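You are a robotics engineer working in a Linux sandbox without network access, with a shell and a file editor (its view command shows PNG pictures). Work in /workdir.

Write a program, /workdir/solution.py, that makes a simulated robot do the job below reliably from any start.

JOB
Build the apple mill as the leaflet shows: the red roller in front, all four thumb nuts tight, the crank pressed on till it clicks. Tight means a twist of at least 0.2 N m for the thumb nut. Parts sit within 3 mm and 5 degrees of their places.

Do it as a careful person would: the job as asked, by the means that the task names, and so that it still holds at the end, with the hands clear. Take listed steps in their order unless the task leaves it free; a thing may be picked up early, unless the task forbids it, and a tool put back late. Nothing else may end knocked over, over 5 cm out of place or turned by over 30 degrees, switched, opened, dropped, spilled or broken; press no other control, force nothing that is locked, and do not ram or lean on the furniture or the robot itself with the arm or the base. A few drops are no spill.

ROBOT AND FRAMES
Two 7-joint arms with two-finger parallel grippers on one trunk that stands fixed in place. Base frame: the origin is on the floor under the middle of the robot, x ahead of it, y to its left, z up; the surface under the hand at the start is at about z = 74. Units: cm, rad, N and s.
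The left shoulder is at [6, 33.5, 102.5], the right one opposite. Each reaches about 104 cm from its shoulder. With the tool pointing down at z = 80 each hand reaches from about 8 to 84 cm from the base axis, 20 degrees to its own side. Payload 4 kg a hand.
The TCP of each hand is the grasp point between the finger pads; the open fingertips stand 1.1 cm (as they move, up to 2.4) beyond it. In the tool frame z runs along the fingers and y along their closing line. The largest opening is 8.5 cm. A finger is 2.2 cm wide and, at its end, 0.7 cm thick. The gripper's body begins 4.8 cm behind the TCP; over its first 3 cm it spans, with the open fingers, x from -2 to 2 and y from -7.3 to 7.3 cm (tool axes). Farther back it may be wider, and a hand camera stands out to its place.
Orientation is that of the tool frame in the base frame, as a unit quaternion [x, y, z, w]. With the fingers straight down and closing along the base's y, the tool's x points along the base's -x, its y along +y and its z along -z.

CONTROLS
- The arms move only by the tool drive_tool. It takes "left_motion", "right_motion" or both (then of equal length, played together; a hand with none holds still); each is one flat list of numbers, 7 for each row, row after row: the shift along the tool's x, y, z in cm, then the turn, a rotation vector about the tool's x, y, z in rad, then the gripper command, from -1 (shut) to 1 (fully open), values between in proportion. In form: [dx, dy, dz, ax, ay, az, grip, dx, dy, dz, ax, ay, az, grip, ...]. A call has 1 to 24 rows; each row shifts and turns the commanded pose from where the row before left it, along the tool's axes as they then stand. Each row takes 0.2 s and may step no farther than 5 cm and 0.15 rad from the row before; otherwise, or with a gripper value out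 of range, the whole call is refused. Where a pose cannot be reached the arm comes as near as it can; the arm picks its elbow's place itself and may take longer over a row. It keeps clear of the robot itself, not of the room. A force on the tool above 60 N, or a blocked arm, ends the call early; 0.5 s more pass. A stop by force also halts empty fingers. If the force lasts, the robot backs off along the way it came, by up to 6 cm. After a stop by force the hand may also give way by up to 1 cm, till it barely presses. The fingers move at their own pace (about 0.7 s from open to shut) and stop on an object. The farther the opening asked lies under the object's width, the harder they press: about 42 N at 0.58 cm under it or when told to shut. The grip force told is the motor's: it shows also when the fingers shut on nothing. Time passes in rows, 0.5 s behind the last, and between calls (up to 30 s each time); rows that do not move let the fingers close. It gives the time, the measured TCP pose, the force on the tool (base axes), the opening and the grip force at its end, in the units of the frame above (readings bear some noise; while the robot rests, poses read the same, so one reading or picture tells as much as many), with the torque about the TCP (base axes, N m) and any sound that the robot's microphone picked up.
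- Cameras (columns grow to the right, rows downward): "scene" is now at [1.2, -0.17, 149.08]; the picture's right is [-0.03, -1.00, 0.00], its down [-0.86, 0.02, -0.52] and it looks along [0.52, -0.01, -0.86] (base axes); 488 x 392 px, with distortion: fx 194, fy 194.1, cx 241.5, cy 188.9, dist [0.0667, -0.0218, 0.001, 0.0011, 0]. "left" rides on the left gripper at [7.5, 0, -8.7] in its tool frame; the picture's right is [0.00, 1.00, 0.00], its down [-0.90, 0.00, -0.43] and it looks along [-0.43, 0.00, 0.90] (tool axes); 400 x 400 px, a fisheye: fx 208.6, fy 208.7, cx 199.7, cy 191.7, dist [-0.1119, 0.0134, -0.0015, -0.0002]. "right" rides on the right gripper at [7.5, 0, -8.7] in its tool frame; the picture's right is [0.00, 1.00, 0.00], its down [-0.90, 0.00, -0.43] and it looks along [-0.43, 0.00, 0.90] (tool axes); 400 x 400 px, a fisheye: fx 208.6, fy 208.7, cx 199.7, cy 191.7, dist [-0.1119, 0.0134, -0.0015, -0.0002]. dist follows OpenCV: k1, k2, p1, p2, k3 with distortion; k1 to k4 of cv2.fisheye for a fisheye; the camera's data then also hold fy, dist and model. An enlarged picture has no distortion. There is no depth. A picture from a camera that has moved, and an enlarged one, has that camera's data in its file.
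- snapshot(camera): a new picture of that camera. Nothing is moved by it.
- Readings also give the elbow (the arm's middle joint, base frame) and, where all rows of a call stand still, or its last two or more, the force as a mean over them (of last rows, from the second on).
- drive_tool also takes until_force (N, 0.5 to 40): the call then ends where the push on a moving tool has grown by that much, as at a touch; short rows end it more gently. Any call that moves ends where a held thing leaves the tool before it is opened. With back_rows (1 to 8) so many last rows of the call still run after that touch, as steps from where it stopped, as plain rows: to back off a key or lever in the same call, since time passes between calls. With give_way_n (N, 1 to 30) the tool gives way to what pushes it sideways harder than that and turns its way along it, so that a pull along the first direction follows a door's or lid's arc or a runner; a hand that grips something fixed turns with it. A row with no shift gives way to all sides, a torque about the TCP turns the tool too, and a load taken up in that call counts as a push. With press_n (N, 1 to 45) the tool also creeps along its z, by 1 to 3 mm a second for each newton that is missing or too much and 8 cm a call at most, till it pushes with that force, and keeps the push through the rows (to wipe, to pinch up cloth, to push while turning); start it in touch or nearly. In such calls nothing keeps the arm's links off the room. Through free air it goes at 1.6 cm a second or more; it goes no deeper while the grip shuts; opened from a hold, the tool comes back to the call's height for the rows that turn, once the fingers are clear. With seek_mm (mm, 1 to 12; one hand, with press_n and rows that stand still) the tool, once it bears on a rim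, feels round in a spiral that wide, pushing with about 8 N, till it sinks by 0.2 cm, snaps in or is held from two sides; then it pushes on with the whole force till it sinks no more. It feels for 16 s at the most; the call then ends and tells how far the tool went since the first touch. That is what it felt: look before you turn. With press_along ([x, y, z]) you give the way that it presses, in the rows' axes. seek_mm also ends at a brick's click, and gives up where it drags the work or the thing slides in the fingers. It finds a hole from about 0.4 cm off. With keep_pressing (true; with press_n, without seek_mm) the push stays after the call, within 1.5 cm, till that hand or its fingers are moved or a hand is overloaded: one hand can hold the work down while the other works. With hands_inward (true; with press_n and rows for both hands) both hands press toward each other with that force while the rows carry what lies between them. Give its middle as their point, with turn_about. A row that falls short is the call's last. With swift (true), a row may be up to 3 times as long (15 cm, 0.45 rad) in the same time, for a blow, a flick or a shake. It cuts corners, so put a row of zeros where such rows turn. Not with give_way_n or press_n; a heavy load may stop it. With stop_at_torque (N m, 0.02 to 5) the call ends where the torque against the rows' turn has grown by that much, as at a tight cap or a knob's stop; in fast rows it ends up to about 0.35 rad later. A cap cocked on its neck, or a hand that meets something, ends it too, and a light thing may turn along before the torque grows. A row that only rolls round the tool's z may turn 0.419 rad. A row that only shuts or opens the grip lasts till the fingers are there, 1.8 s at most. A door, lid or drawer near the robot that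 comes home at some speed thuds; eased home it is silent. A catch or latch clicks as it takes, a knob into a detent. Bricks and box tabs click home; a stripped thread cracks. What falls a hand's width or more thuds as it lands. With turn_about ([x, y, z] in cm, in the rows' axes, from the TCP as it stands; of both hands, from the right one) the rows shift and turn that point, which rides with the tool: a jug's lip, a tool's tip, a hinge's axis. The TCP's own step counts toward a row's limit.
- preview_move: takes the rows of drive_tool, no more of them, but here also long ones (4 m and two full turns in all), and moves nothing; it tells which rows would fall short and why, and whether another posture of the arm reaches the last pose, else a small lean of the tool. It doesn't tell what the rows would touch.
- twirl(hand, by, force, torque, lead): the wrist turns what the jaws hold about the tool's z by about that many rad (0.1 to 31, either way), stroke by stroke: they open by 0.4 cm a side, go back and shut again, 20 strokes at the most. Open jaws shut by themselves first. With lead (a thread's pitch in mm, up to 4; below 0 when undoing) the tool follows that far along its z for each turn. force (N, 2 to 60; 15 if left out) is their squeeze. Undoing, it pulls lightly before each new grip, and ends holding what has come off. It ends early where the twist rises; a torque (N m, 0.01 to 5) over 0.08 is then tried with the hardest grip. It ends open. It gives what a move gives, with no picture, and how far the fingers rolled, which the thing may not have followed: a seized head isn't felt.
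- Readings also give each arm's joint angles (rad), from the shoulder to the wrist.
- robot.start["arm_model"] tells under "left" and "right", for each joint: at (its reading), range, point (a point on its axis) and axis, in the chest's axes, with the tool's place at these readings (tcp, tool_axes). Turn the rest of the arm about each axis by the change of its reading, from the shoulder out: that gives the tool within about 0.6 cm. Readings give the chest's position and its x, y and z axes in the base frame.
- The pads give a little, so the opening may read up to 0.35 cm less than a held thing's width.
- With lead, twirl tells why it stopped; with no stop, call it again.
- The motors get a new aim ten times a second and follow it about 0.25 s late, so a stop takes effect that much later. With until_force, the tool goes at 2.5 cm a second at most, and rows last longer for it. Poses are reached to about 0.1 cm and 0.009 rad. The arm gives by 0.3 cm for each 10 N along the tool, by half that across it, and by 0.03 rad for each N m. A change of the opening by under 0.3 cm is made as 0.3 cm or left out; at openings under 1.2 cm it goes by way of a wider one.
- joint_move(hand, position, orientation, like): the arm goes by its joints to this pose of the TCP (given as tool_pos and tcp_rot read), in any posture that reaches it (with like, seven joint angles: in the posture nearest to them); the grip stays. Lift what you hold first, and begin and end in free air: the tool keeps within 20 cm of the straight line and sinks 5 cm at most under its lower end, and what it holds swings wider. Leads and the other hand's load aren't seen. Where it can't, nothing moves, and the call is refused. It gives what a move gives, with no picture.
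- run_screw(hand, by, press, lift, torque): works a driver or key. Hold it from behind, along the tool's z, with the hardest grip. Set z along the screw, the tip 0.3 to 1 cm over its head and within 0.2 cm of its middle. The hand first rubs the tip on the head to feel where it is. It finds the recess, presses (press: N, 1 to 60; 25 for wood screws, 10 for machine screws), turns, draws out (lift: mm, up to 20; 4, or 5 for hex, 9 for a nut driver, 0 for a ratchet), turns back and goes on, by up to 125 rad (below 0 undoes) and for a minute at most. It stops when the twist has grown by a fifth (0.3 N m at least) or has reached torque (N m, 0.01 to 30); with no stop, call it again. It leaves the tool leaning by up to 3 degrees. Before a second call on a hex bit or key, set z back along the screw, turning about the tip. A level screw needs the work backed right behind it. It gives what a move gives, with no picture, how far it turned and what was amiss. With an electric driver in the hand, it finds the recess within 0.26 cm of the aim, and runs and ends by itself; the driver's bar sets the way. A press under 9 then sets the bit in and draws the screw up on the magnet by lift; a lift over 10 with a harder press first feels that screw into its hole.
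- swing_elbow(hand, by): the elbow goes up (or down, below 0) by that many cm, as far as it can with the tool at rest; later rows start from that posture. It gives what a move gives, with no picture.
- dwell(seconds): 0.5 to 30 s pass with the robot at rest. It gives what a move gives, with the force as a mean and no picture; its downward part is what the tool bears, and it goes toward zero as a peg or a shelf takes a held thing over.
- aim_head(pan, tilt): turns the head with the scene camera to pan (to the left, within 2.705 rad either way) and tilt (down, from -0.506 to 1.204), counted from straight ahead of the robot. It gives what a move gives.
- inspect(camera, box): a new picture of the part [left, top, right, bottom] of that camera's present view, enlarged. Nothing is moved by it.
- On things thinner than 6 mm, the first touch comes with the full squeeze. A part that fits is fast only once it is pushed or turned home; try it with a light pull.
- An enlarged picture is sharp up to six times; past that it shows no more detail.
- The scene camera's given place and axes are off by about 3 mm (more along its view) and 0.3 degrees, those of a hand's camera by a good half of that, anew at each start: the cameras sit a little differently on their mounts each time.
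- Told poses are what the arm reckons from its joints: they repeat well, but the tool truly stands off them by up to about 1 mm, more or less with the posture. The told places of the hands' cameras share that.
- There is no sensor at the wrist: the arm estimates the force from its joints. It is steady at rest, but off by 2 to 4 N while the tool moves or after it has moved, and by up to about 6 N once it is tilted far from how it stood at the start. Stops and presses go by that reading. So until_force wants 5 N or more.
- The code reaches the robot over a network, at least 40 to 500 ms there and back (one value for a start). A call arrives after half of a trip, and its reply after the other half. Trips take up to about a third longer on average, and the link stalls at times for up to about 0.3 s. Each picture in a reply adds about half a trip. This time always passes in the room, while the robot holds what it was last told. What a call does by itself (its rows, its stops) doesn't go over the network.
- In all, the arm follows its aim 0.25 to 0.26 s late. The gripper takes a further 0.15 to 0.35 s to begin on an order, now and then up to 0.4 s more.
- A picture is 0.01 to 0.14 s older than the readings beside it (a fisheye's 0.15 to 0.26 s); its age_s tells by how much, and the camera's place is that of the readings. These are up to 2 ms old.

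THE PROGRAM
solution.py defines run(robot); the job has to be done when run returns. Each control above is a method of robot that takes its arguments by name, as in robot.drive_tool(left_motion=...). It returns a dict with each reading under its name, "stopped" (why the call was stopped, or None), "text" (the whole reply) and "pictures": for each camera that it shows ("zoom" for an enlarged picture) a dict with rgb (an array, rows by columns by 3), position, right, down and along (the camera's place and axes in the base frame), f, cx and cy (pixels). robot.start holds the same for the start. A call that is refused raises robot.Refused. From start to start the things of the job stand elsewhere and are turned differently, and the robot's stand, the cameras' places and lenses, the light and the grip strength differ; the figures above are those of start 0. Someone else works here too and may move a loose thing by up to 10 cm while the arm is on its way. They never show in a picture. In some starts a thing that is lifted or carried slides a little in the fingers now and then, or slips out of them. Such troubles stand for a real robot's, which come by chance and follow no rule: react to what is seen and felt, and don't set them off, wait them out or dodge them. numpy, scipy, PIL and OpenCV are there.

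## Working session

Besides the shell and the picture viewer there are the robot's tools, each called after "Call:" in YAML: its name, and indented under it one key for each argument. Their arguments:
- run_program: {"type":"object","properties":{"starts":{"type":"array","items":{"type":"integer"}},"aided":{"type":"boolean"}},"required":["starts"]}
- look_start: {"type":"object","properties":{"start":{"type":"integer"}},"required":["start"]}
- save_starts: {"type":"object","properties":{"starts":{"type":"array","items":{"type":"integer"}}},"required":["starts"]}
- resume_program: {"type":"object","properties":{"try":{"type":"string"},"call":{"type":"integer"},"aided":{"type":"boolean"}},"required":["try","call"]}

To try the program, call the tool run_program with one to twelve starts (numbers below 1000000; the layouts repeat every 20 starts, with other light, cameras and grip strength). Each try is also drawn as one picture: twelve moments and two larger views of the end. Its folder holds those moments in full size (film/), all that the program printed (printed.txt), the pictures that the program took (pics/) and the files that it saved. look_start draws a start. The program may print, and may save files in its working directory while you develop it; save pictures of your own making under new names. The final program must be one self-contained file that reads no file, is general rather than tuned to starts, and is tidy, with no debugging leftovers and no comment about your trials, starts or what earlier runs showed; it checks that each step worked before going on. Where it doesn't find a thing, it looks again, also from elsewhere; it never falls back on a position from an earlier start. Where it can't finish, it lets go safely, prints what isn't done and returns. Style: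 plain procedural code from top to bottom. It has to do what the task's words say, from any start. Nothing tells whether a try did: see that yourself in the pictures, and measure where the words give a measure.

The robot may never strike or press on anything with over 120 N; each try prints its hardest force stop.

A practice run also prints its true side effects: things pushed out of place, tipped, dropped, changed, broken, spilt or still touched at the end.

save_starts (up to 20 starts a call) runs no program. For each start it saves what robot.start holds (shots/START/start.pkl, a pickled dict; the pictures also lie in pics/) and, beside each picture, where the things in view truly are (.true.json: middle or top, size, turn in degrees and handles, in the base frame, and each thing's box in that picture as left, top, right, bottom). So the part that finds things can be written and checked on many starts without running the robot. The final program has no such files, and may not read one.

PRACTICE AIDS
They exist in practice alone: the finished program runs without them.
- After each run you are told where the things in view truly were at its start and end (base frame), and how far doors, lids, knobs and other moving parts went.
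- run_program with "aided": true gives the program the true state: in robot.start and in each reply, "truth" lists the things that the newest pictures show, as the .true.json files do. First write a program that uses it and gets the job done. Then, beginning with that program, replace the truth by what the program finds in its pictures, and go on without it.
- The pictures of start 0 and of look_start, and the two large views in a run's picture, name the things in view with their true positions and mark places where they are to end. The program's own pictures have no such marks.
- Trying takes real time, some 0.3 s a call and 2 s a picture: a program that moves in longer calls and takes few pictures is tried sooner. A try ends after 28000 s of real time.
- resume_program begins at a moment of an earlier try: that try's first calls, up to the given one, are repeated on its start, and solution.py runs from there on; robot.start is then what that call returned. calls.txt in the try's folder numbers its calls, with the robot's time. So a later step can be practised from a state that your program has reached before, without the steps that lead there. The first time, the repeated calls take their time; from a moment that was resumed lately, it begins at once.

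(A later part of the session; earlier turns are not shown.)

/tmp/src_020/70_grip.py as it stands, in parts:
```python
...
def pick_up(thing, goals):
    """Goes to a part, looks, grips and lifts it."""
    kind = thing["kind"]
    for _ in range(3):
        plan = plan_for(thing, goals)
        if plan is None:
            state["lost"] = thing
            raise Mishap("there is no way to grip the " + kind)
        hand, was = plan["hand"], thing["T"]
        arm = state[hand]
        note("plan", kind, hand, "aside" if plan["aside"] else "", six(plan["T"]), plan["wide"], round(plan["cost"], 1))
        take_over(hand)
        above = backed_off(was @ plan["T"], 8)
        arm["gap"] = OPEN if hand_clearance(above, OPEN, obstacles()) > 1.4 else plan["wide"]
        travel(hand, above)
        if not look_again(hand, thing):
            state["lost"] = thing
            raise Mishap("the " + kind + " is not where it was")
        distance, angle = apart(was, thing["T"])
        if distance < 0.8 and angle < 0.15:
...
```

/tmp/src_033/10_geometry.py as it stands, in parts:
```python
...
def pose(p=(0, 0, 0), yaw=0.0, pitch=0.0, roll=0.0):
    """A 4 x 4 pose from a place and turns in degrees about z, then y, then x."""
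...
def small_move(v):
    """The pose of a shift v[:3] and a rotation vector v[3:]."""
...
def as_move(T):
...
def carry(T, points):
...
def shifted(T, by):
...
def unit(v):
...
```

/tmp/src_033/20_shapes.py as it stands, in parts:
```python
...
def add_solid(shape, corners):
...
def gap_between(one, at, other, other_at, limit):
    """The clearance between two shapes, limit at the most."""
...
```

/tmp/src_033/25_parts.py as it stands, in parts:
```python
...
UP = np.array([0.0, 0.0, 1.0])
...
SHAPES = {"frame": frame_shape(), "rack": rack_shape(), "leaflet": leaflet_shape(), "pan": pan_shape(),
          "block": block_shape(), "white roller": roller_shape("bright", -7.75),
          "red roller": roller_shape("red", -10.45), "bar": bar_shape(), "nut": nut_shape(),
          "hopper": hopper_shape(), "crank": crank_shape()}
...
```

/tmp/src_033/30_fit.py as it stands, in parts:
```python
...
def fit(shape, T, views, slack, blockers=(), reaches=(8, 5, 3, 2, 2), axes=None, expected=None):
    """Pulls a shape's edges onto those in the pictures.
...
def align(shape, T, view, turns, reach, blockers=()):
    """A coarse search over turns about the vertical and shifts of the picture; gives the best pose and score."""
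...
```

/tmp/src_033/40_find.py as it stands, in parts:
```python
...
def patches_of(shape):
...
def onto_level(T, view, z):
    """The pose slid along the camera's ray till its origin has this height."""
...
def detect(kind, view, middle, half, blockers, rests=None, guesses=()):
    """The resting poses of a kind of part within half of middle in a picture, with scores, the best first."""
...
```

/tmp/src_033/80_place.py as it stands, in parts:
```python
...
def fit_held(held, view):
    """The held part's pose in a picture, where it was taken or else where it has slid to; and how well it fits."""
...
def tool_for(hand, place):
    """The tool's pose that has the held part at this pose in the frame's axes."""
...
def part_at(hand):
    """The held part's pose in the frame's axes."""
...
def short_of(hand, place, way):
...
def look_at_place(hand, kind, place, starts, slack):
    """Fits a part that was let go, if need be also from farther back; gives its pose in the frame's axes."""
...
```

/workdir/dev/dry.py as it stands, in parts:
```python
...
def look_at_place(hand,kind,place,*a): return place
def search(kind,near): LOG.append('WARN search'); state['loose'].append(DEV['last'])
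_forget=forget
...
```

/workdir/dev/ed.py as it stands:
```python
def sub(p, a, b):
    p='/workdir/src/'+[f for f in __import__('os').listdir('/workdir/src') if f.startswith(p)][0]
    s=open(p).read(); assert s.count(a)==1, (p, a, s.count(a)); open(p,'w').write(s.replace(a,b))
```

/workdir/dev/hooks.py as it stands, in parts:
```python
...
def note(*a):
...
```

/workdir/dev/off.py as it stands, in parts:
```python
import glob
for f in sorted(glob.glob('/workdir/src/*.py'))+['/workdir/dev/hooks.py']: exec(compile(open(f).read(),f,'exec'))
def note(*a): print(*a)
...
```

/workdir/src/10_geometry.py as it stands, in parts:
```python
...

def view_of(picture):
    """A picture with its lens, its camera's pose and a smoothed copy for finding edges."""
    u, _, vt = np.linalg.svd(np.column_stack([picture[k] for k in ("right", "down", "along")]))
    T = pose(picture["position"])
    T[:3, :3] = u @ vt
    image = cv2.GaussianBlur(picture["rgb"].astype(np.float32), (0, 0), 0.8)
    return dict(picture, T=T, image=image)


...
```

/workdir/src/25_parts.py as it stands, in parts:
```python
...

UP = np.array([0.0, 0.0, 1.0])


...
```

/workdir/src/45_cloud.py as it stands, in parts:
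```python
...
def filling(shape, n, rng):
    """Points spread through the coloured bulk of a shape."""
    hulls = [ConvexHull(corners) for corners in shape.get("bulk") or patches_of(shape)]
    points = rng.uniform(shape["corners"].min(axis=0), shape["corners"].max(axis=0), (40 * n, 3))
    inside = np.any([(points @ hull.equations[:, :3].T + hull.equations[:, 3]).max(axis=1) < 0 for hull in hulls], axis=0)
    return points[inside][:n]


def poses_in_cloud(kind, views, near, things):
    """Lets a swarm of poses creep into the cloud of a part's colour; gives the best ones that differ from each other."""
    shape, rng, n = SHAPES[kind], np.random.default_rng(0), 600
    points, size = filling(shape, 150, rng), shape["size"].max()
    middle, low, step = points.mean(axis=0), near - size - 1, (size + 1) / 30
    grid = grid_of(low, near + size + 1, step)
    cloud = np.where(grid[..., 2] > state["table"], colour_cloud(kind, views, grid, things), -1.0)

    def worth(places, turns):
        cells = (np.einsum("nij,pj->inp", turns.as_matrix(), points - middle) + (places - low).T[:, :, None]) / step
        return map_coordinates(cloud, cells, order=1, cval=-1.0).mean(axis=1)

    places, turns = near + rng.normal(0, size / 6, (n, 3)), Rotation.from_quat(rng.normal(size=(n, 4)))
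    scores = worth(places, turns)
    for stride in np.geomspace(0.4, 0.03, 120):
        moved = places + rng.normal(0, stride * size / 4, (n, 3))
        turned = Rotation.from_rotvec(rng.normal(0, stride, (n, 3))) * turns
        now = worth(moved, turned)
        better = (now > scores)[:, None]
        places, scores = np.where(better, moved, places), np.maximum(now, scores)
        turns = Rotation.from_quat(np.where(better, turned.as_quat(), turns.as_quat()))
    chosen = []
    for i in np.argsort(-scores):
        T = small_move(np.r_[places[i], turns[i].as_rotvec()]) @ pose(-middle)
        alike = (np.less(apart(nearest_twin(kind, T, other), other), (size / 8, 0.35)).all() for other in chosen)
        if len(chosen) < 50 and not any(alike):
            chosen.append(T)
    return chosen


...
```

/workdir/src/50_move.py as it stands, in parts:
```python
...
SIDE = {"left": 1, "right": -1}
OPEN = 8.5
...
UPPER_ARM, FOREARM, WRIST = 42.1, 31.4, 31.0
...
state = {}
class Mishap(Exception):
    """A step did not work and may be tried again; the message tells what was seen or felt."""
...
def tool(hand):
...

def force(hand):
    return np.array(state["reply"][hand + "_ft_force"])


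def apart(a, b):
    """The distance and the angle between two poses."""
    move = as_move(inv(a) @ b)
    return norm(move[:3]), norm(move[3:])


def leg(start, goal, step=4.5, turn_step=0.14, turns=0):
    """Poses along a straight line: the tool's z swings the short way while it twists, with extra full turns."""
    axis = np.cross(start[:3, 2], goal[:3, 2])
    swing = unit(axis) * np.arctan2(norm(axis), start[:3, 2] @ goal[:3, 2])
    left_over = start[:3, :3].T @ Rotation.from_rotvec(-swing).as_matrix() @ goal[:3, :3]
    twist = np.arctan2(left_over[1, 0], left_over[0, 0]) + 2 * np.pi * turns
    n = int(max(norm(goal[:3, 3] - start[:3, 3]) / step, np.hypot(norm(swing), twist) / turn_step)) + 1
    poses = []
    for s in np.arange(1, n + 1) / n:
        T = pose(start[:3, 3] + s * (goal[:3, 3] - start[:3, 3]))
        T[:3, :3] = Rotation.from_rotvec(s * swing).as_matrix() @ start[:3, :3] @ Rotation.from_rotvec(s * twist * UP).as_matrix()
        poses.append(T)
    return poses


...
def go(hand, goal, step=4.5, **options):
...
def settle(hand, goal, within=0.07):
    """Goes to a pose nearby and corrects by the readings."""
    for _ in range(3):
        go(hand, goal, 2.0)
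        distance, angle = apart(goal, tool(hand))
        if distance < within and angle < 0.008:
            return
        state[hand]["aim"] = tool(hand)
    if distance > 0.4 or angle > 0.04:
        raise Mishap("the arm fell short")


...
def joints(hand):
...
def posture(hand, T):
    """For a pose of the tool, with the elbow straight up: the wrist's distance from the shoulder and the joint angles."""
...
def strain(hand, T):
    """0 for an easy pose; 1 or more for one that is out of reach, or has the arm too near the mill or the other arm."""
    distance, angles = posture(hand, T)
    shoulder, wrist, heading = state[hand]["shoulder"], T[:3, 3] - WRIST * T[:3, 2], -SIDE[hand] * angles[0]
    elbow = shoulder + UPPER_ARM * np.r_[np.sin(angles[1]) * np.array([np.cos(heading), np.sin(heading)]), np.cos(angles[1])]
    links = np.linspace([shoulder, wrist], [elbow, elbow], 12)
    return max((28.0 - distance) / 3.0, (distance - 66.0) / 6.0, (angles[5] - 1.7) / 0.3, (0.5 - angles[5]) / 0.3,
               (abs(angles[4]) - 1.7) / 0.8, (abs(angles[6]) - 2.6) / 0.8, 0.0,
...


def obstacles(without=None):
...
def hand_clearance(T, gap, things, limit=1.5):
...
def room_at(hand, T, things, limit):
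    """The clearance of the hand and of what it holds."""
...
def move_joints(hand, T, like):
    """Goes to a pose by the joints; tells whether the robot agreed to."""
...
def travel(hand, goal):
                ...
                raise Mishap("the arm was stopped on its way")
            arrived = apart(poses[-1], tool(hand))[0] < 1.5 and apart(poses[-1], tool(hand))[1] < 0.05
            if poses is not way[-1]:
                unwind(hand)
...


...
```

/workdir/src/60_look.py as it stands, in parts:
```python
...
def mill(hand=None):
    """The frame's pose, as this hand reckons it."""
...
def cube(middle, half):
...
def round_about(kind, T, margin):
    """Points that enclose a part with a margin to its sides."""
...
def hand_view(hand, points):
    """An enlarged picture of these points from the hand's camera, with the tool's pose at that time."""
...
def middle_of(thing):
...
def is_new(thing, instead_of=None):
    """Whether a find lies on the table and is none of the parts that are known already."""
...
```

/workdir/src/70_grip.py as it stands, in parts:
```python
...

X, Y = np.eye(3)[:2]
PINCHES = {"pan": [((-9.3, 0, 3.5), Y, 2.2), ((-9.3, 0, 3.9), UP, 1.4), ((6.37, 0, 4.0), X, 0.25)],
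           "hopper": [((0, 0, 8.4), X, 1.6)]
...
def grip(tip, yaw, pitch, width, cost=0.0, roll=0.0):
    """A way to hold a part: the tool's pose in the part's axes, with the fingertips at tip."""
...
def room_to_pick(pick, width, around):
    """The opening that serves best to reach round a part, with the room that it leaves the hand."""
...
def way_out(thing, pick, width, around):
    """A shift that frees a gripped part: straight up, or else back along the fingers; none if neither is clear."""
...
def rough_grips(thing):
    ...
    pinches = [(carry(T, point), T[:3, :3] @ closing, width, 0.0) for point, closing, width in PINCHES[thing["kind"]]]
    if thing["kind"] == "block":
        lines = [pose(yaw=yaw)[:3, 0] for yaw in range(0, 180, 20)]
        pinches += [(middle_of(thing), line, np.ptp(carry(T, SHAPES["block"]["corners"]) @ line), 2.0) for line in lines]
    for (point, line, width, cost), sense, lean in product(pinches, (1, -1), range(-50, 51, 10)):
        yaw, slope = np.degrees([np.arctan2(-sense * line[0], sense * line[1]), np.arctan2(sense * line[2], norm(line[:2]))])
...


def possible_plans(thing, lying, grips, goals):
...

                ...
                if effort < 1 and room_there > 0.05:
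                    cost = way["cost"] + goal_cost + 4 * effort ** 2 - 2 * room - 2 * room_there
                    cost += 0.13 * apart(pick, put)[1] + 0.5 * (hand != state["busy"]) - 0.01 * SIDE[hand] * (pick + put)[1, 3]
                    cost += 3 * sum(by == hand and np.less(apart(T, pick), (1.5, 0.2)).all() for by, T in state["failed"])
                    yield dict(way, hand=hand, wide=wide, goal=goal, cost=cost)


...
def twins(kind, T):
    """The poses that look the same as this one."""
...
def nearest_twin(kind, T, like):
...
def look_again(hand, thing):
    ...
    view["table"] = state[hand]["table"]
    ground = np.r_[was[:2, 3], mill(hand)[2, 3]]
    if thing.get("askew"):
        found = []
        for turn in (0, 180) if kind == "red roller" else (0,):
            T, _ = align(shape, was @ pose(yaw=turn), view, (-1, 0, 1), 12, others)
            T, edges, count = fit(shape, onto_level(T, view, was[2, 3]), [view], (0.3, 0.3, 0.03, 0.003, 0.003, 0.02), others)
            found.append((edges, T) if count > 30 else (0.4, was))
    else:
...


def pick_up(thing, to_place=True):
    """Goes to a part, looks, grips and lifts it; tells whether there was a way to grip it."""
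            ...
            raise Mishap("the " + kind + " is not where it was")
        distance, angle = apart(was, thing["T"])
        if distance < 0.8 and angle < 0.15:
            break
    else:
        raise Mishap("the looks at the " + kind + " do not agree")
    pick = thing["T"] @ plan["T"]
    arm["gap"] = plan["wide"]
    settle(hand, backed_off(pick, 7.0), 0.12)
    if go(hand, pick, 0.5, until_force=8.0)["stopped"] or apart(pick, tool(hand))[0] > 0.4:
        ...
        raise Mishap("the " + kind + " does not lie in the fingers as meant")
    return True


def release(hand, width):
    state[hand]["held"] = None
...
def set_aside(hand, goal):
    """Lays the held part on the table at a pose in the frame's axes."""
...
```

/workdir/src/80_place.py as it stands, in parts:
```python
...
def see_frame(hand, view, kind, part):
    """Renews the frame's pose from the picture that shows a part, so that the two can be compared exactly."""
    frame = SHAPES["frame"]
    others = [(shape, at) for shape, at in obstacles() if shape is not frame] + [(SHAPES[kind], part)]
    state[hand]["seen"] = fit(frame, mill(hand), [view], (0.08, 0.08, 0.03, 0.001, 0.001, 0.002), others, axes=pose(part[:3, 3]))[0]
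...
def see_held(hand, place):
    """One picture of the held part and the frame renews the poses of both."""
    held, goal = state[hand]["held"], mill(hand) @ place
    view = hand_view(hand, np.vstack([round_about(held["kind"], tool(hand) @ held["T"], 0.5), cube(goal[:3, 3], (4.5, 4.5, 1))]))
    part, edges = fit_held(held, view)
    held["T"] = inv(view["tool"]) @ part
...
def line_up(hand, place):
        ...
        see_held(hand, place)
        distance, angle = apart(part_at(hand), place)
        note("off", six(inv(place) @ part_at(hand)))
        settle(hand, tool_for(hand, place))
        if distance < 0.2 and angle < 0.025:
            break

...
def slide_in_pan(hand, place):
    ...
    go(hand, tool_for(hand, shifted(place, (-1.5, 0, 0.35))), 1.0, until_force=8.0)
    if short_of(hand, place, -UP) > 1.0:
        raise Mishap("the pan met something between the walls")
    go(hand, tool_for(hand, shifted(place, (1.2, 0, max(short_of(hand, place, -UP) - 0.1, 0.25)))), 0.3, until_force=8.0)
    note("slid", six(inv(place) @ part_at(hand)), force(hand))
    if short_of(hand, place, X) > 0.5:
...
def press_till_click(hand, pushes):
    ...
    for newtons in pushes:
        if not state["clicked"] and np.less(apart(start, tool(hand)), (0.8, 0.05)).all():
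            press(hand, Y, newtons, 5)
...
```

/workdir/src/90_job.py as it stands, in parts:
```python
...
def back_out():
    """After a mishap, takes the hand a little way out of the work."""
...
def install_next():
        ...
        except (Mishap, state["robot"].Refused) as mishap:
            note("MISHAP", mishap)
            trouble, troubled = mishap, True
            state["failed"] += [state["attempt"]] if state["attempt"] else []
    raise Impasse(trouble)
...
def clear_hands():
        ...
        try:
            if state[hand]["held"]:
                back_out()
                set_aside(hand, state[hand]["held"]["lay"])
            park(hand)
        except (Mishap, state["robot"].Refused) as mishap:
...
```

```bash
cd /workdir; cat > dev/final.py <<'EOF'
# builds the clean solution.py from src and lints it
import glob,re,ast,sys
out='\n\n\n'.join(open(f).read().strip('\n') for f in sorted(glob.glob('/workdir/src/*.py')))+'\n'
out='\n'.join(l for l in out.split('\n') if not re.match(r'\s*(note|show)\(',l))
open(sys.argv[1] if len(sys.argv)>1 else '/workdir/solution.py','w').write(out)
tree=ast.parse(out)
loads=[n.id for n in ast.walk(tree) if isinstance(n,ast.Name) and isinstance(n.ctx,ast.Load)]
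import builtins
top=set()
for n in tree.body:
    if isinstance(n,(ast.FunctionDef,ast.ClassDef)): top.add(n.name)
    elif isinstance(n,(ast.Import,ast.ImportFrom)): top|={(a.asname or a.name) for a in n.names}
    elif isinstance(n,ast.Assign): top|={m.id for t in n.targets for m in ast.walk(t) if isinstance(m,ast.Name)}
print('unused top', [n for n in top if n not in loads and n!='run'])
for n in tree.body:
    if isinstance(n,ast.FunctionDef):
        st={m.id for m in ast.walk(n) if isinstance(m,ast.Name) and isinstance(m.ctx,ast.Store)}|{m.arg for m in ast.walk(n) if isinstance(m,ast.arg)}|{m.name for m in ast.walk(n) if isinstance(m,(ast.ExceptHandler,ast.FunctionDef)) and m.name and m is not n}
        ld={m.id for m in ast.walk(n) if isinstance(m,ast.Name) and isinstance(m.ctx,ast.Load)}
        a,b,c=st-ld-{'_'}, ld-st-top-set(dir(builtins)), st&top
        if a or b or c: print(n.name,'unused',a,'undefined',b,'shadows',c)
L=out.split('\n'); print(len(L),'lines;',sum(len(l)>120 for l in L),'over 120')
if len(sys.argv)>2:
    for i,l in enumerate(L):
        if len(l)>120: print(i+1,len(l),l)
EOF
python3 dev/final.py /tmp/final.py v
```

```text
unused top ['force']
1974 lines; 38 over 120
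384 124     add_solid(s, [(x, side * y, z) for x in (-2, 2) for side in (-1, 1) for y, z in ((2.4, -4.8), (4.2, -8), (3.8, -10.5))])
646 122     inside = np.any([(points @ hull.equations[:, :3].T + hull.equations[:, 3]).max(axis=1) < 0 for hull in hulls], axis=0)
651 121     """Lets a swarm of poses creep into the cloud of a part's colour; gives the best ones that differ from each other."""
681 122     """The pose of a part near a point, at any height and tilt, from pictures from several sides; and how well it fits."""
775 130         T[:3, :3] = Rotation.from_rotvec(s * swing).as_matrix() @ start[:3, :3] @ Rotation.from_rotvec(s * twist * UP).as_matrix()
786 121             rows += [float(v) for v in as_move(inv(arm["aim"]) @ T)] + [float(np.clip(2 * arm["gap"] / OPEN - 1, -1, 1))]
835 122     """For a pose of the tool, with the elbow straight up: the wrist's distance from the shoulder and the joint angles."""
841 123     wrist = [side * np.arctan2(R[1, 2], R[0, 2]), np.arccos(np.clip(R[2, 2], -1, 1)), side * np.arctan2(-R[2, 1], R[2, 0])]
857 125     elbow = shoulder + UPPER_ARM * np.r_[np.sin(angles[1]) * np.array([np.cos(heading), np.sin(heading)]), np.cos(angles[1])]
938 141         if abs(now[2]) < 0.3 or np.abs(change[4:]).max() > 1.5 or abs(now[6] + change[6]) > 2.95 or room_at(hand, T, obstacles(), 2.0) < 1.2:
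940 121         if not move_joints(hand, T, now + change * min(1.0, 0.45 / abs(now[2]))) or abs(joints(hand)[2] - now[2]) < 0.05:
1077 142             found.append(((mask * inside).sum() / (inside.sum() + 1) - (mask * (whole - inside)).sum() / (whole.sum() - inside.sum() + 1), T))
1098 126         rough = [align(shape, shifted(mill(), rise * UP), view, (-1, 0, 1), 21, others) for rise in np.arange(-1.5, 1.6, 0.5)]
1106 131         misfit = [as_move(inv(frame) @ camera @ small_move(x[:6]) @ seen) / np.repeat([0.03, 0.003], 3) for camera, seen in sights]
1193 126         cost = 3 * strain(hand, T) + 0.2 * apart(T, tool(hand))[1] + 0.5 * (hand != state["busy"]) + abs(lean - leans[0]) / 20
1237 132     spots = sorted((carry(mill(), (x, y, 0)) for x in (-12, 16) for y in (-48, -24, 0, 24, 48)), key=lambda spot: norm(spot - near))
1258 121            "bar": [((x, 0, 0.5), way, width) for x in (0, 2.5, -2.5, 5.5, -5.5) for way, width in ((Y, 2.2), (UP, 1.0))],
1280 123         return [grip((0, 0, 1.12 + abs(lean) / 55), yaw, lean, 0.8, abs(lean) / 15) for yaw in (90, 270) for lean in leans]
1318 121         pinches += [(middle_of(thing), line, np.ptp(carry(T, SHAPES["block"]["corners"]) @ line), 2.0) for line in lines]
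1320 125         yaw, slope = np.degrees([np.arctan2(-sense * line[0], sense * line[1]), np.arctan2(sense * line[2], norm(line[:2]))])
1326 121             if hand_clearance(pick, width + 1.0, obstacles(), 0.3) > 0.15 and room_to_pick(pick, width, around)[0] > 0.4:
1354 127                     cost += 0.13 * apart(pick, put)[1] + 0.5 * (hand != state["busy"]) - 0.01 * SIDE[hand] * (pick + put)[1, 3]
1355 122                     cost += 3 * sum(by == hand and np.less(apart(T, pick), (1.5, 0.2)).all() for by, T in state["failed"])
1393 126     """The ways to lay a part on a spot clear of all else, or to lean it so that it topples; the handier ones at less cost."""
1397 129     return [(cost, T) for cost, T in goals if all(gap_between(shape, mill() @ T, other, at, 1.0) >= 1.0 for other, at in around)]
1401 123     """A plan to lay a part on a free spot from which it can go to its place; or else more upright; or else just turned."""
1433 126             T, edges, count = fit(shape, onto_level(T, view, was[2, 3]), [view], (0.3, 0.3, 0.03, 0.003, 0.003, 0.02), others)
1436 121         found = detect(kind, view, ground, (2.0, 2.0), others, guesses=[shifted(was, (ground[2] - state["table"]) * UP)])
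1437 123     found = [(score, nearest_twin(kind, T, was)) for score, T in found if score > 0.35 and is_new(dict(thing, T=T), thing)]
1482 121     if not plan["aside"] and fit_held(arm["held"], hand_view(hand, round_about(kind, tool(hand) @ taken, 1.0)))[1] < 0.3:
1519 125     slid, more, _ = max((fit(shape, T, [view], (0.5, 0.05, 0.5, 0.02, 0.2, 0.05), obstacles(), reaches, at) for T in starts),
1531 132     state[hand]["seen"] = fit(frame, mill(hand), [view], (0.08, 0.08, 0.03, 0.001, 0.001, 0.002), others, axes=pose(part[:3, 3]))[0]
1537 129     view = hand_view(hand, np.vstack([round_about(held["kind"], tool(hand) @ held["T"], 0.5), cube(goal[:3, 3], (4.5, 4.5, 1))]))
1605 121     """Looks whether a part has dropped into its seat; the pan and the rollers have play sideways, so that counts too."""
1609 138     seen = look_at_place(hand, kind, place, [shifted(place, rise * UP) for rise in (0, 0.5, 1.0, 1.5)], (0.1, 0.1, 0.2, 0.03, 0.03, 0.03))
1622 121     go(hand, tool_for(hand, shifted(place, (1.2, 0, max(short_of(hand, place, -UP) - 0.1, 0.25)))), 0.3, until_force=8.0)
1665 124     place = min(twins("nut", place), key=lambda T: abs(posture(hand, mill() @ T @ inv(held["T"]))[1][6] + 1.6 * SIDE[hand]))
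1842 123     """Picks up what keeps the hands from a part: the pan if the part has fallen into it, or else its nearest neighbour."""
```

```bash
cd /workdir; cp -r src /tmp/src_036; cat > /tmp/e5.py <<'EOF'
exec(open('/workdir/dev/ed.py').read())
sub('25','''    add_solid(s, [(x, side * y, z) for x in (-2, 2) for side in (-1, 1) for y, z in ((2.4, -4.8), (4.2, -8), (3.8, -10.5))])
''','''    body = ((2.4, -4.8), (4.2, -8), (3.8, -10.5))
    add_solid(s, [(x, side * y, z) for x in (-2, 2) for side in (-1, 1) for y, z in body])
''')
sub('45','''    hulls = [ConvexHull(corners) for corners in shape.get("bulk") or patches_of(shape)]
''','''    hulls = [ConvexHull(corners).equations for corners in shape.get("bulk") or patches_of(shape)]
''')
sub('45','''np.any([(points @ hull.equations[:, :3].T + hull.equations[:, 3]).max(axis=1) < 0 for hull in hulls], axis=0)''','''np.any([(points @ planes[:, :3].T + planes[:, 3]).max(axis=1) < 0 for planes in hulls], axis=0)''')
sub('45','''gives the best ones that differ from each other."""''','''gives the best ones that differ."""''')
sub('45','''"""The pose of a part near a point, at any height and tilt, from pictures from several sides; and how well it fits."""''','''"""The score and pose of a part near a point, at any height and tilt, from pictures from several sides."""''')
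sub('50','''        T = pose(start[:3, 3] + s * (goal[:3, 3] - start[:3, 3]))
        T[:3, :3] = Rotation.from_rotvec(s * swing).as_matrix() @ start[:3, :3] @ Rotation.from_rotvec(s * twist * UP).as_matrix()
''','''        T = small_move(np.r_[0, 0, 0, s * swing]) @ start @ small_move(np.r_[0, 0, 0, s * twist * UP])
        T[:3, 3] = start[:3, 3] + s * (goal[:3, 3] - start[:3, 3])
''')
sub('50','''    arm = state[hand]
    for first in range(0, len(poses), 24):''','''    arm = state[hand]
    fingers = float(np.clip(2 * arm["gap"] / OPEN - 1, -1, 1))
    for first in range(0, len(poses), 24):''')
sub('50','''[float(v) for v in as_move(inv(arm["aim"]) @ T)] + [float(np.clip(2 * arm["gap"] / OPEN - 1, -1, 1))]''','''as_move(inv(arm["aim"]) @ T).tolist() + [fingers]''')
sub('50','''"""For a pose of the tool, with the elbow straight up: the wrist's distance from the shoulder and the joint angles."""''','''"""For a pose of the tool, with the elbow up: the wrist's distance from the shoulder, and the joint angles."""''')
sub('50','''    wrist = [side * np.arctan2(R[1, 2], R[0, 2]), np.arccos(np.clip(R[2, 2], -1, 1)), side * np.arctan2(-R[2, 1], R[2, 0])]
    return distance, np.array([-side * heading, lean, 0, flex] + wrist)
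''','''    swivel, bend, roll = np.arctan2(R[1, 2], R[0, 2]), np.arccos(np.clip(R[2, 2], -1, 1)), np.arctan2(-R[2, 1], R[2, 0])
    return distance, np.array([-side * heading, lean, 0, flex, side * swivel, bend, side * roll])
''')
sub('50','''    shoulder, wrist, heading = state[hand]["shoulder"], T[:3, 3] - WRIST * T[:3, 2], -SIDE[hand] * angles[0]
    elbow = shoulder + UPPER_ARM * np.r_[np.sin(angles[1]) * np.array([np.cos(heading), np.sin(heading)]), np.cos(angles[1])]
''','''    shoulder, wrist = state[hand]["shoulder"], T[:3, 3] - WRIST * T[:3, 2]
    elbow = shoulder + UPPER_ARM * (np.sin(angles[1]) * unit((wrist - shoulder) * [1, 1, 0]) + np.cos(angles[1]) * UP)
''')
sub('50','''def force(hand):
    return np.array(state["reply"][hand + "_ft_force"])


''','')
sub('50','''        if abs(now[2]) < 0.3 or np.abs(change[4:]).max() > 1.5 or abs(now[6] + change[6]) > 2.95 or room_at(hand, T, obstacles(), 2.0) < 1.2:
            return
        if not move_joints(hand, T, now + change * min(1.0, 0.45 / abs(now[2]))) or abs(joints(hand)[2] - now[2]) < 0.05:
            return
''','''        wrist_follows = np.abs(change[4:]).max() <= 1.5 and abs(now[6] + change[6]) <= 2.95
        if abs(now[2]) < 0.3 or not wrist_follows or room_at(hand, T, obstacles(), 2.0) < 1.2:
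            return
        moved = move_joints(hand, T, now + change * min(1.0, 0.45 / abs(now[2])))
        if not moved or abs(joints(hand)[2] - now[2]) < 0.05:
            return
''')
sub('60','''            found.append(((mask * inside).sum() / (inside.sum() + 1) - (mask * (whole - inside)).sum() / (whole.sum() - inside.sum() + 1), T))
''','''            within, around = [(mask * area).sum() / (area.sum() + 1) for area in (inside, whole - inside)]
            found.append((within - around, T))
''')
sub('60','''        rough = [align(shape, shifted(mill(), rise * UP), view, (-1, 0, 1), 21, others) for rise in np.arange(-1.5, 1.6, 0.5)]
''','''        rough = [align(shape, shifted(mill(), rise * UP), view, (-1, 0, 1), 21, others)
                 for rise in np.arange(-1.5, 1.6, 0.5)]
''')
sub('60','''        misfit = [as_move(inv(frame) @ camera @ small_move(x[:6]) @ seen) / np.repeat([0.03, 0.003], 3) for camera, seen in sights]
''','''        misfit = [as_move(inv(frame) @ camera @ small_move(x[:6]) @ seen) / np.repeat([0.03, 0.003], 3)
                  for camera, seen in sights]
''')
sub('60','''        cost = 3 * strain(hand, T) + 0.2 * apart(T, tool(hand))[1] + 0.5 * (hand != state["busy"]) + abs(lean - leans[0]) / 20
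        if strain(hand, T) < 1 and hand_clearance(T, OPEN, obstacles(), 2.0) >= 2.0:
''','''        effort, turn = strain(hand, T), apart(T, tool(hand))[1]
        cost = 3 * effort + 0.2 * turn + 0.5 * (hand != state["busy"]) + abs(lean - leans[0]) / 20
        if effort < 1 and hand_clearance(T, OPEN, obstacles(), 2.0) >= 2.0:
''')
sub('60','''    spots = sorted((carry(mill(), (x, y, 0)) for x in (-12, 16) for y in (-48, -24, 0, 24, 48)), key=lambda spot: norm(spot - near))
''','''    spots = [carry(mill(), (x, y, 0)) for x in (-12, 16) for y in (-48, -24, 0, 24, 48)]
    spots.sort(key=lambda spot: norm(spot - near))
''')
sub('70','''           "bar": [((x, 0, 0.5), way, width) for x in (0, 2.5, -2.5, 5.5, -5.5) for way, width in ((Y, 2.2), (UP, 1.0))],
''','''           "bar": [((x, 0, 0.5), way, width)
                   for x in (0, 2.5, -2.5, 5.5, -5.5) for way, width in ((Y, 2.2), (UP, 1.0))],
''')
sub('70','''X, Y = np.eye(3)[:2]
''','''# Where a part can be pinched: a point, the fingers' closing line and the width there.
''')
sub('25','''UP = np.array([0.0, 0.0, 1.0])
''','''X, Y, UP = np.eye(3)
''')
sub('70','''        return [grip((0, 0, 1.12 + abs(lean) / 55), yaw, lean, 0.8, abs(lean) / 15) for yaw in (90, 270) for lean in leans]
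''','''        return [grip((0, 0, 1.12 + abs(lean) / 55), yaw, lean, 0.8, abs(lean) / 15)
                for yaw in (90, 270) for lean in leans]
''')
sub('70','''        lines = [pose(yaw=yaw)[:3, 0] for yaw in range(0, 180, 20)]
        pinches += [(middle_of(thing), line, np.ptp(carry(T, SHAPES["block"]["corners"]) @ line), 2.0) for line in lines]
''','''        corners, lines = carry(T, SHAPES["block"]["corners"]), [pose(yaw=yaw)[:3, 0] for yaw in range(0, 180, 20)]
        pinches += [(middle_of(thing), line, np.ptp(corners @ line), 2.0) for line in lines]
''')
sub('70','''        yaw, slope = np.degrees([np.arctan2(-sense * line[0], sense * line[1]), np.arctan2(sense * line[2], norm(line[:2]))])
''','''        x, y, z = sense * line
        yaw, slope = np.degrees([np.arctan2(-x, y), np.arctan2(z, np.hypot(x, y))])
''')
sub('70','''            if hand_clearance(pick, width + 1.0, obstacles(), 0.3) > 0.15 and room_to_pick(pick, width, around)[0] > 0.4:
                out = way_out(thing, pick, width, around)
                if out is not None and (tip - point) @ turn[:3, 2] > -0.4:
                    extra = abs(lean) / 60 + abs(slope) / 30 + 2 * abs(side) + 2 * (0.6 - depth)
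                    grips.append(dict(T=inv(T) @ pick, width=width, cost=cost + extra, out=out))
                    break
''','''            if (tip - point) @ turn[:3, 2] <= -0.4 or hand_clearance(pick, width + 1.0, obstacles(), 0.3) <= 0.15:
                continue
            out = way_out(thing, pick, width, around) if room_to_pick(pick, width, around)[0] > 0.4 else None
            if out is not None:
                extra = abs(lean) / 60 + abs(slope) / 30 + 2 * abs(side) + 2 * (0.6 - depth)
                grips.append(dict(T=inv(T) @ pick, width=width, cost=cost + extra, out=out))
                break
''')
sub('70','''                    cost = way["cost"] + goal_cost + 4 * effort ** 2 - 2 * room - 2 * room_there
                    cost += 0.13 * apart(pick, put)[1] + 0.5 * (hand != state["busy"]) - 0.01 * SIDE[hand] * (pick + put)[1, 3]
                    cost += 3 * sum(by == hand and np.less(apart(T, pick), (1.5, 0.2)).all() for by, T in state["failed"])
''','''                    failures = sum(by == hand and alike(T, pick, 1.5, 0.2) for by, T in state["failed"])
                    cost = way["cost"] + goal_cost + 4 * effort ** 2 - 2 * room - 2 * room_there + 3 * failures
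                    cost += 0.13 * apart(pick, put)[1] + 0.5 * (hand != state["busy"])
                    cost -= 0.01 * SIDE[hand] * (pick + put)[1, 3]
''')
sub('50','''def apart(a, b):
    """The distance and the angle between two poses."""
    move = as_move(inv(a) @ b)
    return norm(move[:3]), norm(move[3:])


''','')
sub('10','''def view_of(picture):''','''def apart(a, b):
    """The distance and the angle between two poses."""
    move = as_move(inv(a) @ b)
    return norm(move[:3]), norm(move[3:])


def alike(a, b, distance, angle):
    return bool(np.less(apart(a, b), (distance, angle)).all())


def view_of(picture):''')
sub('45','''        alike = (np.less(apart(nearest_twin(kind, T, other), other), (size / 8, 0.35)).all() for other in chosen)
        if len(chosen) < 50 and not any(alike):
''','''        if len(chosen) < 50 and not any(alike(nearest_twin(kind, T, other), other, size / 8, 0.35) for other in chosen):
''')
sub('80','''np.less(apart(start, tool(hand)), (0.8, 0.05)).all()''','''alike(start, tool(hand), 0.8, 0.05)''')
sub('50','''            arrived = apart(poses[-1], tool(hand))[0] < 1.5 and apart(poses[-1], tool(hand))[1] < 0.05
''','''            arrived = alike(poses[-1], tool(hand), 1.5, 0.05)
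''')
sub('50','''            distance, angle = apart(goal, tool(hand))
            return settle(hand, goal, 0.15) if distance > 0.15 or angle > 0.01 else None
''','''            if not alike(goal, tool(hand), 0.15, 0.01):
                settle(hand, goal, 0.15)
            return
''')
sub('50','''        distance, angle = apart(goal, tool(hand))
        if distance < within and angle < 0.008:
            return
        state[hand]["aim"] = tool(hand)
    if distance > 0.4 or angle > 0.04:
''','''        if alike(goal, tool(hand), within, 0.008):
            return
        state[hand]["aim"] = tool(hand)
    if not alike(goal, tool(hand), 0.4, 0.04):
''')
sub('70','''        distance, angle = apart(was, thing["T"])
        if distance < 0.8 and angle < 0.15:
''','''        if alike(was, thing["T"], 0.8, 0.15):
''')
sub('80','''        distance, angle = apart(part_at(hand), place)
''','''        close = alike(part_at(hand), place, 0.2, 0.025)
''')
sub('80','''        if distance < 0.2 and angle < 0.025:
''','''        if close:
''')
sub('70','''"""The ways to lay a part on a spot clear of all else, or to lean it so that it topples; the handier ones at less cost."""''','''"""The ways to lay or topple a part on a spot, clear of all else; the handier ones at less cost."""''')
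sub('70','''    return [(cost, T) for cost, T in goals if all(gap_between(shape, mill() @ T, other, at, 1.0) >= 1.0 for other, at in around)]
''','''    return [(cost, T) for cost, T in goals
            if all(gap_between(shape, mill() @ T, other, at, 1.0) >= 1.0 for other, at in around)]
''')
sub('70','''"""A plan to lay a part on a free spot from which it can go to its place; or else more upright; or else just turned."""''','''"""A plan to lay a part on a free spot: ready to go to its place, or else more upright, or else just turned."""''')
sub('70','''            T, edges, count = fit(shape, onto_level(T, view, was[2, 3]), [view], (0.3, 0.3, 0.03, 0.003, 0.003, 0.02), others)
''','''            T = onto_level(T, view, was[2, 3])
            T, edges, count = fit(shape, T, [view], (0.3, 0.3, 0.03, 0.003, 0.003, 0.02), others)
''')
sub('70','''        found = detect(kind, view, ground, (2.0, 2.0), others, guesses=[shifted(was, (ground[2] - state["table"]) * UP)])
    found = [(score, nearest_twin(kind, T, was)) for score, T in found if score > 0.35 and is_new(dict(thing, T=T), thing)]
''','''        ground = np.r_[was[:2, 3], mill(hand)[2, 3]]
        guess = shifted(was, (ground[2] - state["table"]) * UP)
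        found = detect(kind, view, ground, (2.0, 2.0), others, guesses=[guess])
    found = [(score, nearest_twin(kind, T, was)) for score, T in found
             if score > 0.35 and is_new(dict(thing, T=T), thing)]
''')
sub('70','''    ground = np.r_[was[:2, 3], mill(hand)[2, 3]]
    if thing''','''    if thing''')
sub('70','''    if not plan["aside"] and fit_held(arm["held"], hand_view(hand, round_about(kind, tool(hand) @ taken, 1.0)))[1] < 0.3:
''','''    if plan["aside"]:
        return
    if fit_held(arm["held"], hand_view(hand, round_about(kind, tool(hand) @ taken, 1.0)))[1] < 0.3:
''')
sub('80','''    slid, more, _ = max((fit(shape, T, [view], (0.5, 0.05, 0.5, 0.02, 0.2, 0.05), obstacles(), reaches, at) for T in starts),
                        key=lambda found: found[1])
''','''    fits = [fit(shape, T, [view], (0.5, 0.05, 0.5, 0.02, 0.2, 0.05), obstacles(), reaches, at) for T in starts]
    slid, more, _ = max(fits, key=lambda found: found[1])
''')
sub('80','''    frame = SHAPES["frame"]
    others''','''    frame, slack = SHAPES["frame"], (0.08, 0.08, 0.03, 0.001, 0.001, 0.002)
    others''')
sub('80','''[view], (0.08, 0.08, 0.03, 0.001, 0.001, 0.002), others''','''[view], slack, others''')
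sub('80','''    held, goal = state[hand]["held"], mill(hand) @ place
    view = hand_view(hand, np.vstack([round_about(held["kind"], tool(hand) @ held["T"], 0.5), cube(goal[:3, 3], (4.5, 4.5, 1))]))
''','''    held, around_place = state[hand]["held"], cube(carry(mill(hand), place[:3, 3]), (4.5, 4.5, 1))
    view = hand_view(hand, np.vstack([round_about(held["kind"], tool(hand) @ held["T"], 0.5), around_place]))
''')
sub('80','''"""Looks whether a part has dropped into its seat; the pan and the rollers have play sideways, so that counts too."""''','''"""Looks whether a part sits in its seat; the pan and the rollers have play sideways, so that counts too."""''')
sub('80','''    seen = look_at_place(hand, kind, place, [shifted(place, rise * UP) for rise in (0, 0.5, 1.0, 1.5)], (0.1, 0.1, 0.2, 0.03, 0.03, 0.03))
''','''    starts = [shifted(place, rise * UP) for rise in (0, 0.5, 1.0, 1.5)]
    seen = look_at_place(hand, kind, place, starts, (0.1, 0.1, 0.2, 0.03, 0.03, 0.03))
''')
sub('80','''    if short_of(hand, place, -UP) > 1.0:
        raise Mishap("the pan met something between the walls")
    go(hand, tool_for(hand, shifted(place, (1.2, 0, max(short_of(hand, place, -UP) - 0.1, 0.25)))), 0.3, until_force=8.0)
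''','''    height = short_of(hand, place, -UP)
    if height > 1.0:
        raise Mishap("the pan met something between the walls")
    go(hand, tool_for(hand, shifted(place, (1.2, 0, max(height - 0.1, 0.25)))), 0.3, until_force=8.0)
''')
sub('80','''    place = min(twins("nut", place), key=lambda T: abs(posture(hand, mill() @ T @ inv(held["T"]))[1][6] + 1.6 * SIDE[hand]))
''','''    wrist_rolls = [(posture(hand, mill() @ T @ inv(held["T"]))[1][6], T) for T in twins("nut", place)]
    _, place = min(wrist_rolls, key=lambda item: abs(item[0] + 1.6 * SIDE[hand]))
''')
sub('90','''"""Picks up what keeps the hands from a part: the pan if the part has fallen into it, or else its nearest neighbour."""''','''"""Picks up what keeps the hands from a part: the pan that it has fallen into, or else its nearest neighbour."""''')
sub('90','''            if state[hand]["held"]:
                back_out()
                set_aside(hand, state[hand]["held"]["lay"])
''','''            if hand == state["busy"]:
                back_out()
            if state[hand]["held"]:
                set_aside(hand, state[hand]["held"]["lay"])
''')
sub('90','''            note("MISHAP", mishap)
''','''            note("MISHAP", mishap)
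            print("Trying again:", mishap)
''')
# split pick_up
s=open('/workdir/src/70_grip.py').read()
a=s.index('def pick_up('); m=s.index('    pick = thing["T"] @ plan["T"]\n'); b=s.index('def release(')
head,body=s[a:m],s[m:b]
body=body.replace('    return True\n','')
take='def grip_and_lift(thing, plan):\n    """Closes the fingers on a part that was just measured, lifts it and checks how it lies in them."""\n    kind, hand = thing["kind"], plan["hand"]\n'+body.replace('    pick = thing["T"] @ plan["T"]\n','    arm, pick = state[hand], thing["T"] @ plan["T"]\n')
head=head.replace('''            break
    else:
        raise Mishap("the looks at the " + kind + " do not agree")
''','''            grip_and_lift(thing, plan)
            return True
    raise Mishap("the looks at the " + kind + " do not agree")
''')
open('/workdir/src/70_grip.py','w').write(s[:a]+take+head+'\n\n'+s[b:])
open('/workdir/dev/hooks.py','a').write('''def force(hand):
    return np.array(state["reply"][hand + "_ft_force"])
''')
EOF
python3 /tmp/e5.py; python3 dev/final.py /tmp/final.py v; sed -n '/^def look_again/,/^def release/p' /tmp/final.py
```

```text
unused top []
2001 lines; 0 over 120
def look_again(hand, thing):
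    """Measures a part anew from close by; tells whether it is there."""
    kind, others = thing["kind"], obstacles(thing)
    shape, was = SHAPES[kind], thing["T"]
    view = hand_view(hand, round_about(kind, was, 2.2))
    view["table"] = state[hand]["table"]
    if thing.get("askew"):
        found = []
        for turn in (0, 180) if kind == "red roller" else (0,):
            T, _ = align(shape, was @ pose(yaw=turn), view, (-1, 0, 1), 12, others)
            T = onto_level(T, view, was[2, 3])
            T, edges, count = fit(shape, T, [view], (0.3, 0.3, 0.03, 0.003, 0.003, 0.02), others)
            found.append((edges, T) if count > 30 else (0.4, was))
    else:
        ground = np.r_[was[:2, 3], mill(hand)[2, 3]]
        guess = shifted(was, (ground[2] - state["table"]) * UP)
        found = detect(kind, view, ground, (2.0, 2.0), others, guesses=[guess])
    found = [(score, nearest_twin(kind, T, was)) for score, T in found
             if score > 0.35 and is_new(dict(thing, T=T), thing)]
    _, T = best_of([(score + 0.1 * (apart(T, was)[1] < 0.3), T) for score, T in found])
    if found:
        thing["T"] = T
    return bool(found)


def grip_and_lift(thing, plan):
    """Closes the fingers on a part that was just measured, lifts it and checks how it lies in them."""
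    kind, hand = thing["kind"], plan["hand"]
    arm, pick = state[hand], thing["T"] @ plan["T"]
    arm["gap"] = plan["wide"]
    settle(hand, backed_off(pick, 7.0), 0.12)
    if go(hand, pick, 0.5, until_force=8.0)["stopped"] or apart(pick, tool(hand))[0] > 0.4:
        state["lost"] = thing if len(state["failed"]) > 1 else None
        raise Mishap("the fingers did not get down to the " + kind)
    set_fingers(hand, 0.0)
    if abs(opening(hand) - plan["width"]) > max(0.4 * plan["width"] * plan["aside"], 0.3):
        set_fingers(hand, plan["wide"])
        state["lost"] = thing if len(state["failed"]) > 1 else None
        raise Mishap("the fingers did not close on the " + kind + " as meant")
    taken = inv(tool(hand)) @ thing["T"]
    taken[1, 3] = inv(plan["T"])[1, 3]
    lay = shifted(inv(mill(hand)) @ thing["T"], 0.15 * UP)
    arm["held"] = dict(plan, kind=kind, T=taken, taken=taken, lay=lay, askew=thing.get("askew"), failures=0)
    forget(thing)
    go(hand, shifted(pick, plan["out"]), 1.0)
    if plan["aside"]:
        return
    if fit_held(arm["held"], hand_view(hand, round_about(kind, tool(hand) @ taken, 1.0)))[1] < 0.3:
        go(hand, pick, 0.3, until_force=6.0)
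        release(hand, plan["width"])
        state["lost"] = thing
        raise Mishap("the " + kind + " does not lie in the fingers as meant")


def pick_up(thing, to_place=True):
    """Goes to a part, looks, grips and lifts it; tells whether there was a way to grip it."""
    kind = thing["kind"]
    for _ in range(3):
        plan = (plan_to_place(thing) if to_place else None) or plan_aside(thing)
        if plan is None:
            return False
        hand, was = plan["hand"], thing["T"]
        arm, state["attempt"] = state[hand], (hand, was @ plan["T"])
        take_over(hand)
        above = backed_off(was @ plan["T"], 8)
        arm["gap"] = OPEN if hand_clearance(above, OPEN, obstacles()) > 1.4 else plan["wide"]
        travel(hand, above)
        if not look_again(hand, thing):
            state["lost"] = thing
            raise Mishap("the " + kind + " is not where it was")
        if alike(was, thing["T"], 0.8, 0.15):
            grip_and_lift(thing, plan)
            return True
    raise Mishap("the looks at the " + kind + " do not agree")


def release(hand, width):
```

```bash
cd /workdir; export OMP_NUM_THREADS=1; sed -i 's/^def search(kind,near): /def search(kind,near,askew=False): /' dev/dry.py; A=$(ls runs/027_*/cp_*ready.bin runs/033_start5*/cp_*ready.bin); B=$(ls runs/029_*/cp_*ready.bin runs/033_start[24]*/cp_*ready.bin); (timeout 560 python3 -u dev/dry.py 3 $A > /tmp/da.txt 2>&1 &  timeout 560 python3 -u dev/dry.py 0 $B > /tmp/db.txt 2>&1; wait); cat /tmp/da.txt /tmp/db.txt | cut -c1-160
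```

```text
027_start21 3 ok cpu 59 max 14 asides 2
027_start22 3 ok cpu 76 max 35 asides 4
027_start23 3 ok cpu 61 max 12 asides 3
027_start25 3 ok cpu 40 max 6 asides 1
027_start26 3 ok cpu 99 max 32 asides 6
027_start27 3 ok cpu 54 max 14 asides 1
027_start29 3 ok cpu 120 max 61 asides 6
029_start31 0 ok cpu 78 max 33 asides 2
029_start33 0 ok cpu 53 max 19 asides 1
029_start34 0 ok cpu 43 max 7 asides 1
029_start37 0 ok cpu 43 max 6 asides 1
029_start39 0 ok cpu 50 max 13 asides 1
029_start40 0 ok cpu 48 max 8 asides 1
029_start41 0 ok cpu 61 max 15 asides 2
029_start42 0 ok cpu 51 max 9 asides 2
029_start43 0 ok cpu 40 max 6 asides 1
029_start44 0 ok cpu 43 max 7 asides 1
```

```bash
cd /workdir; python3 dev/final.py; rm -rf /tmp/src_037; cp -r src /tmp/src_037; grep -nE "note\(|show\(|true_of|six\(|open\(|pickle|truth" solution.py; md5sum solution.py
```

```text
unused top []
2001 lines; 0 over 120
eb3f02cd9c7341b4a786436608b085fa  solution.py
```

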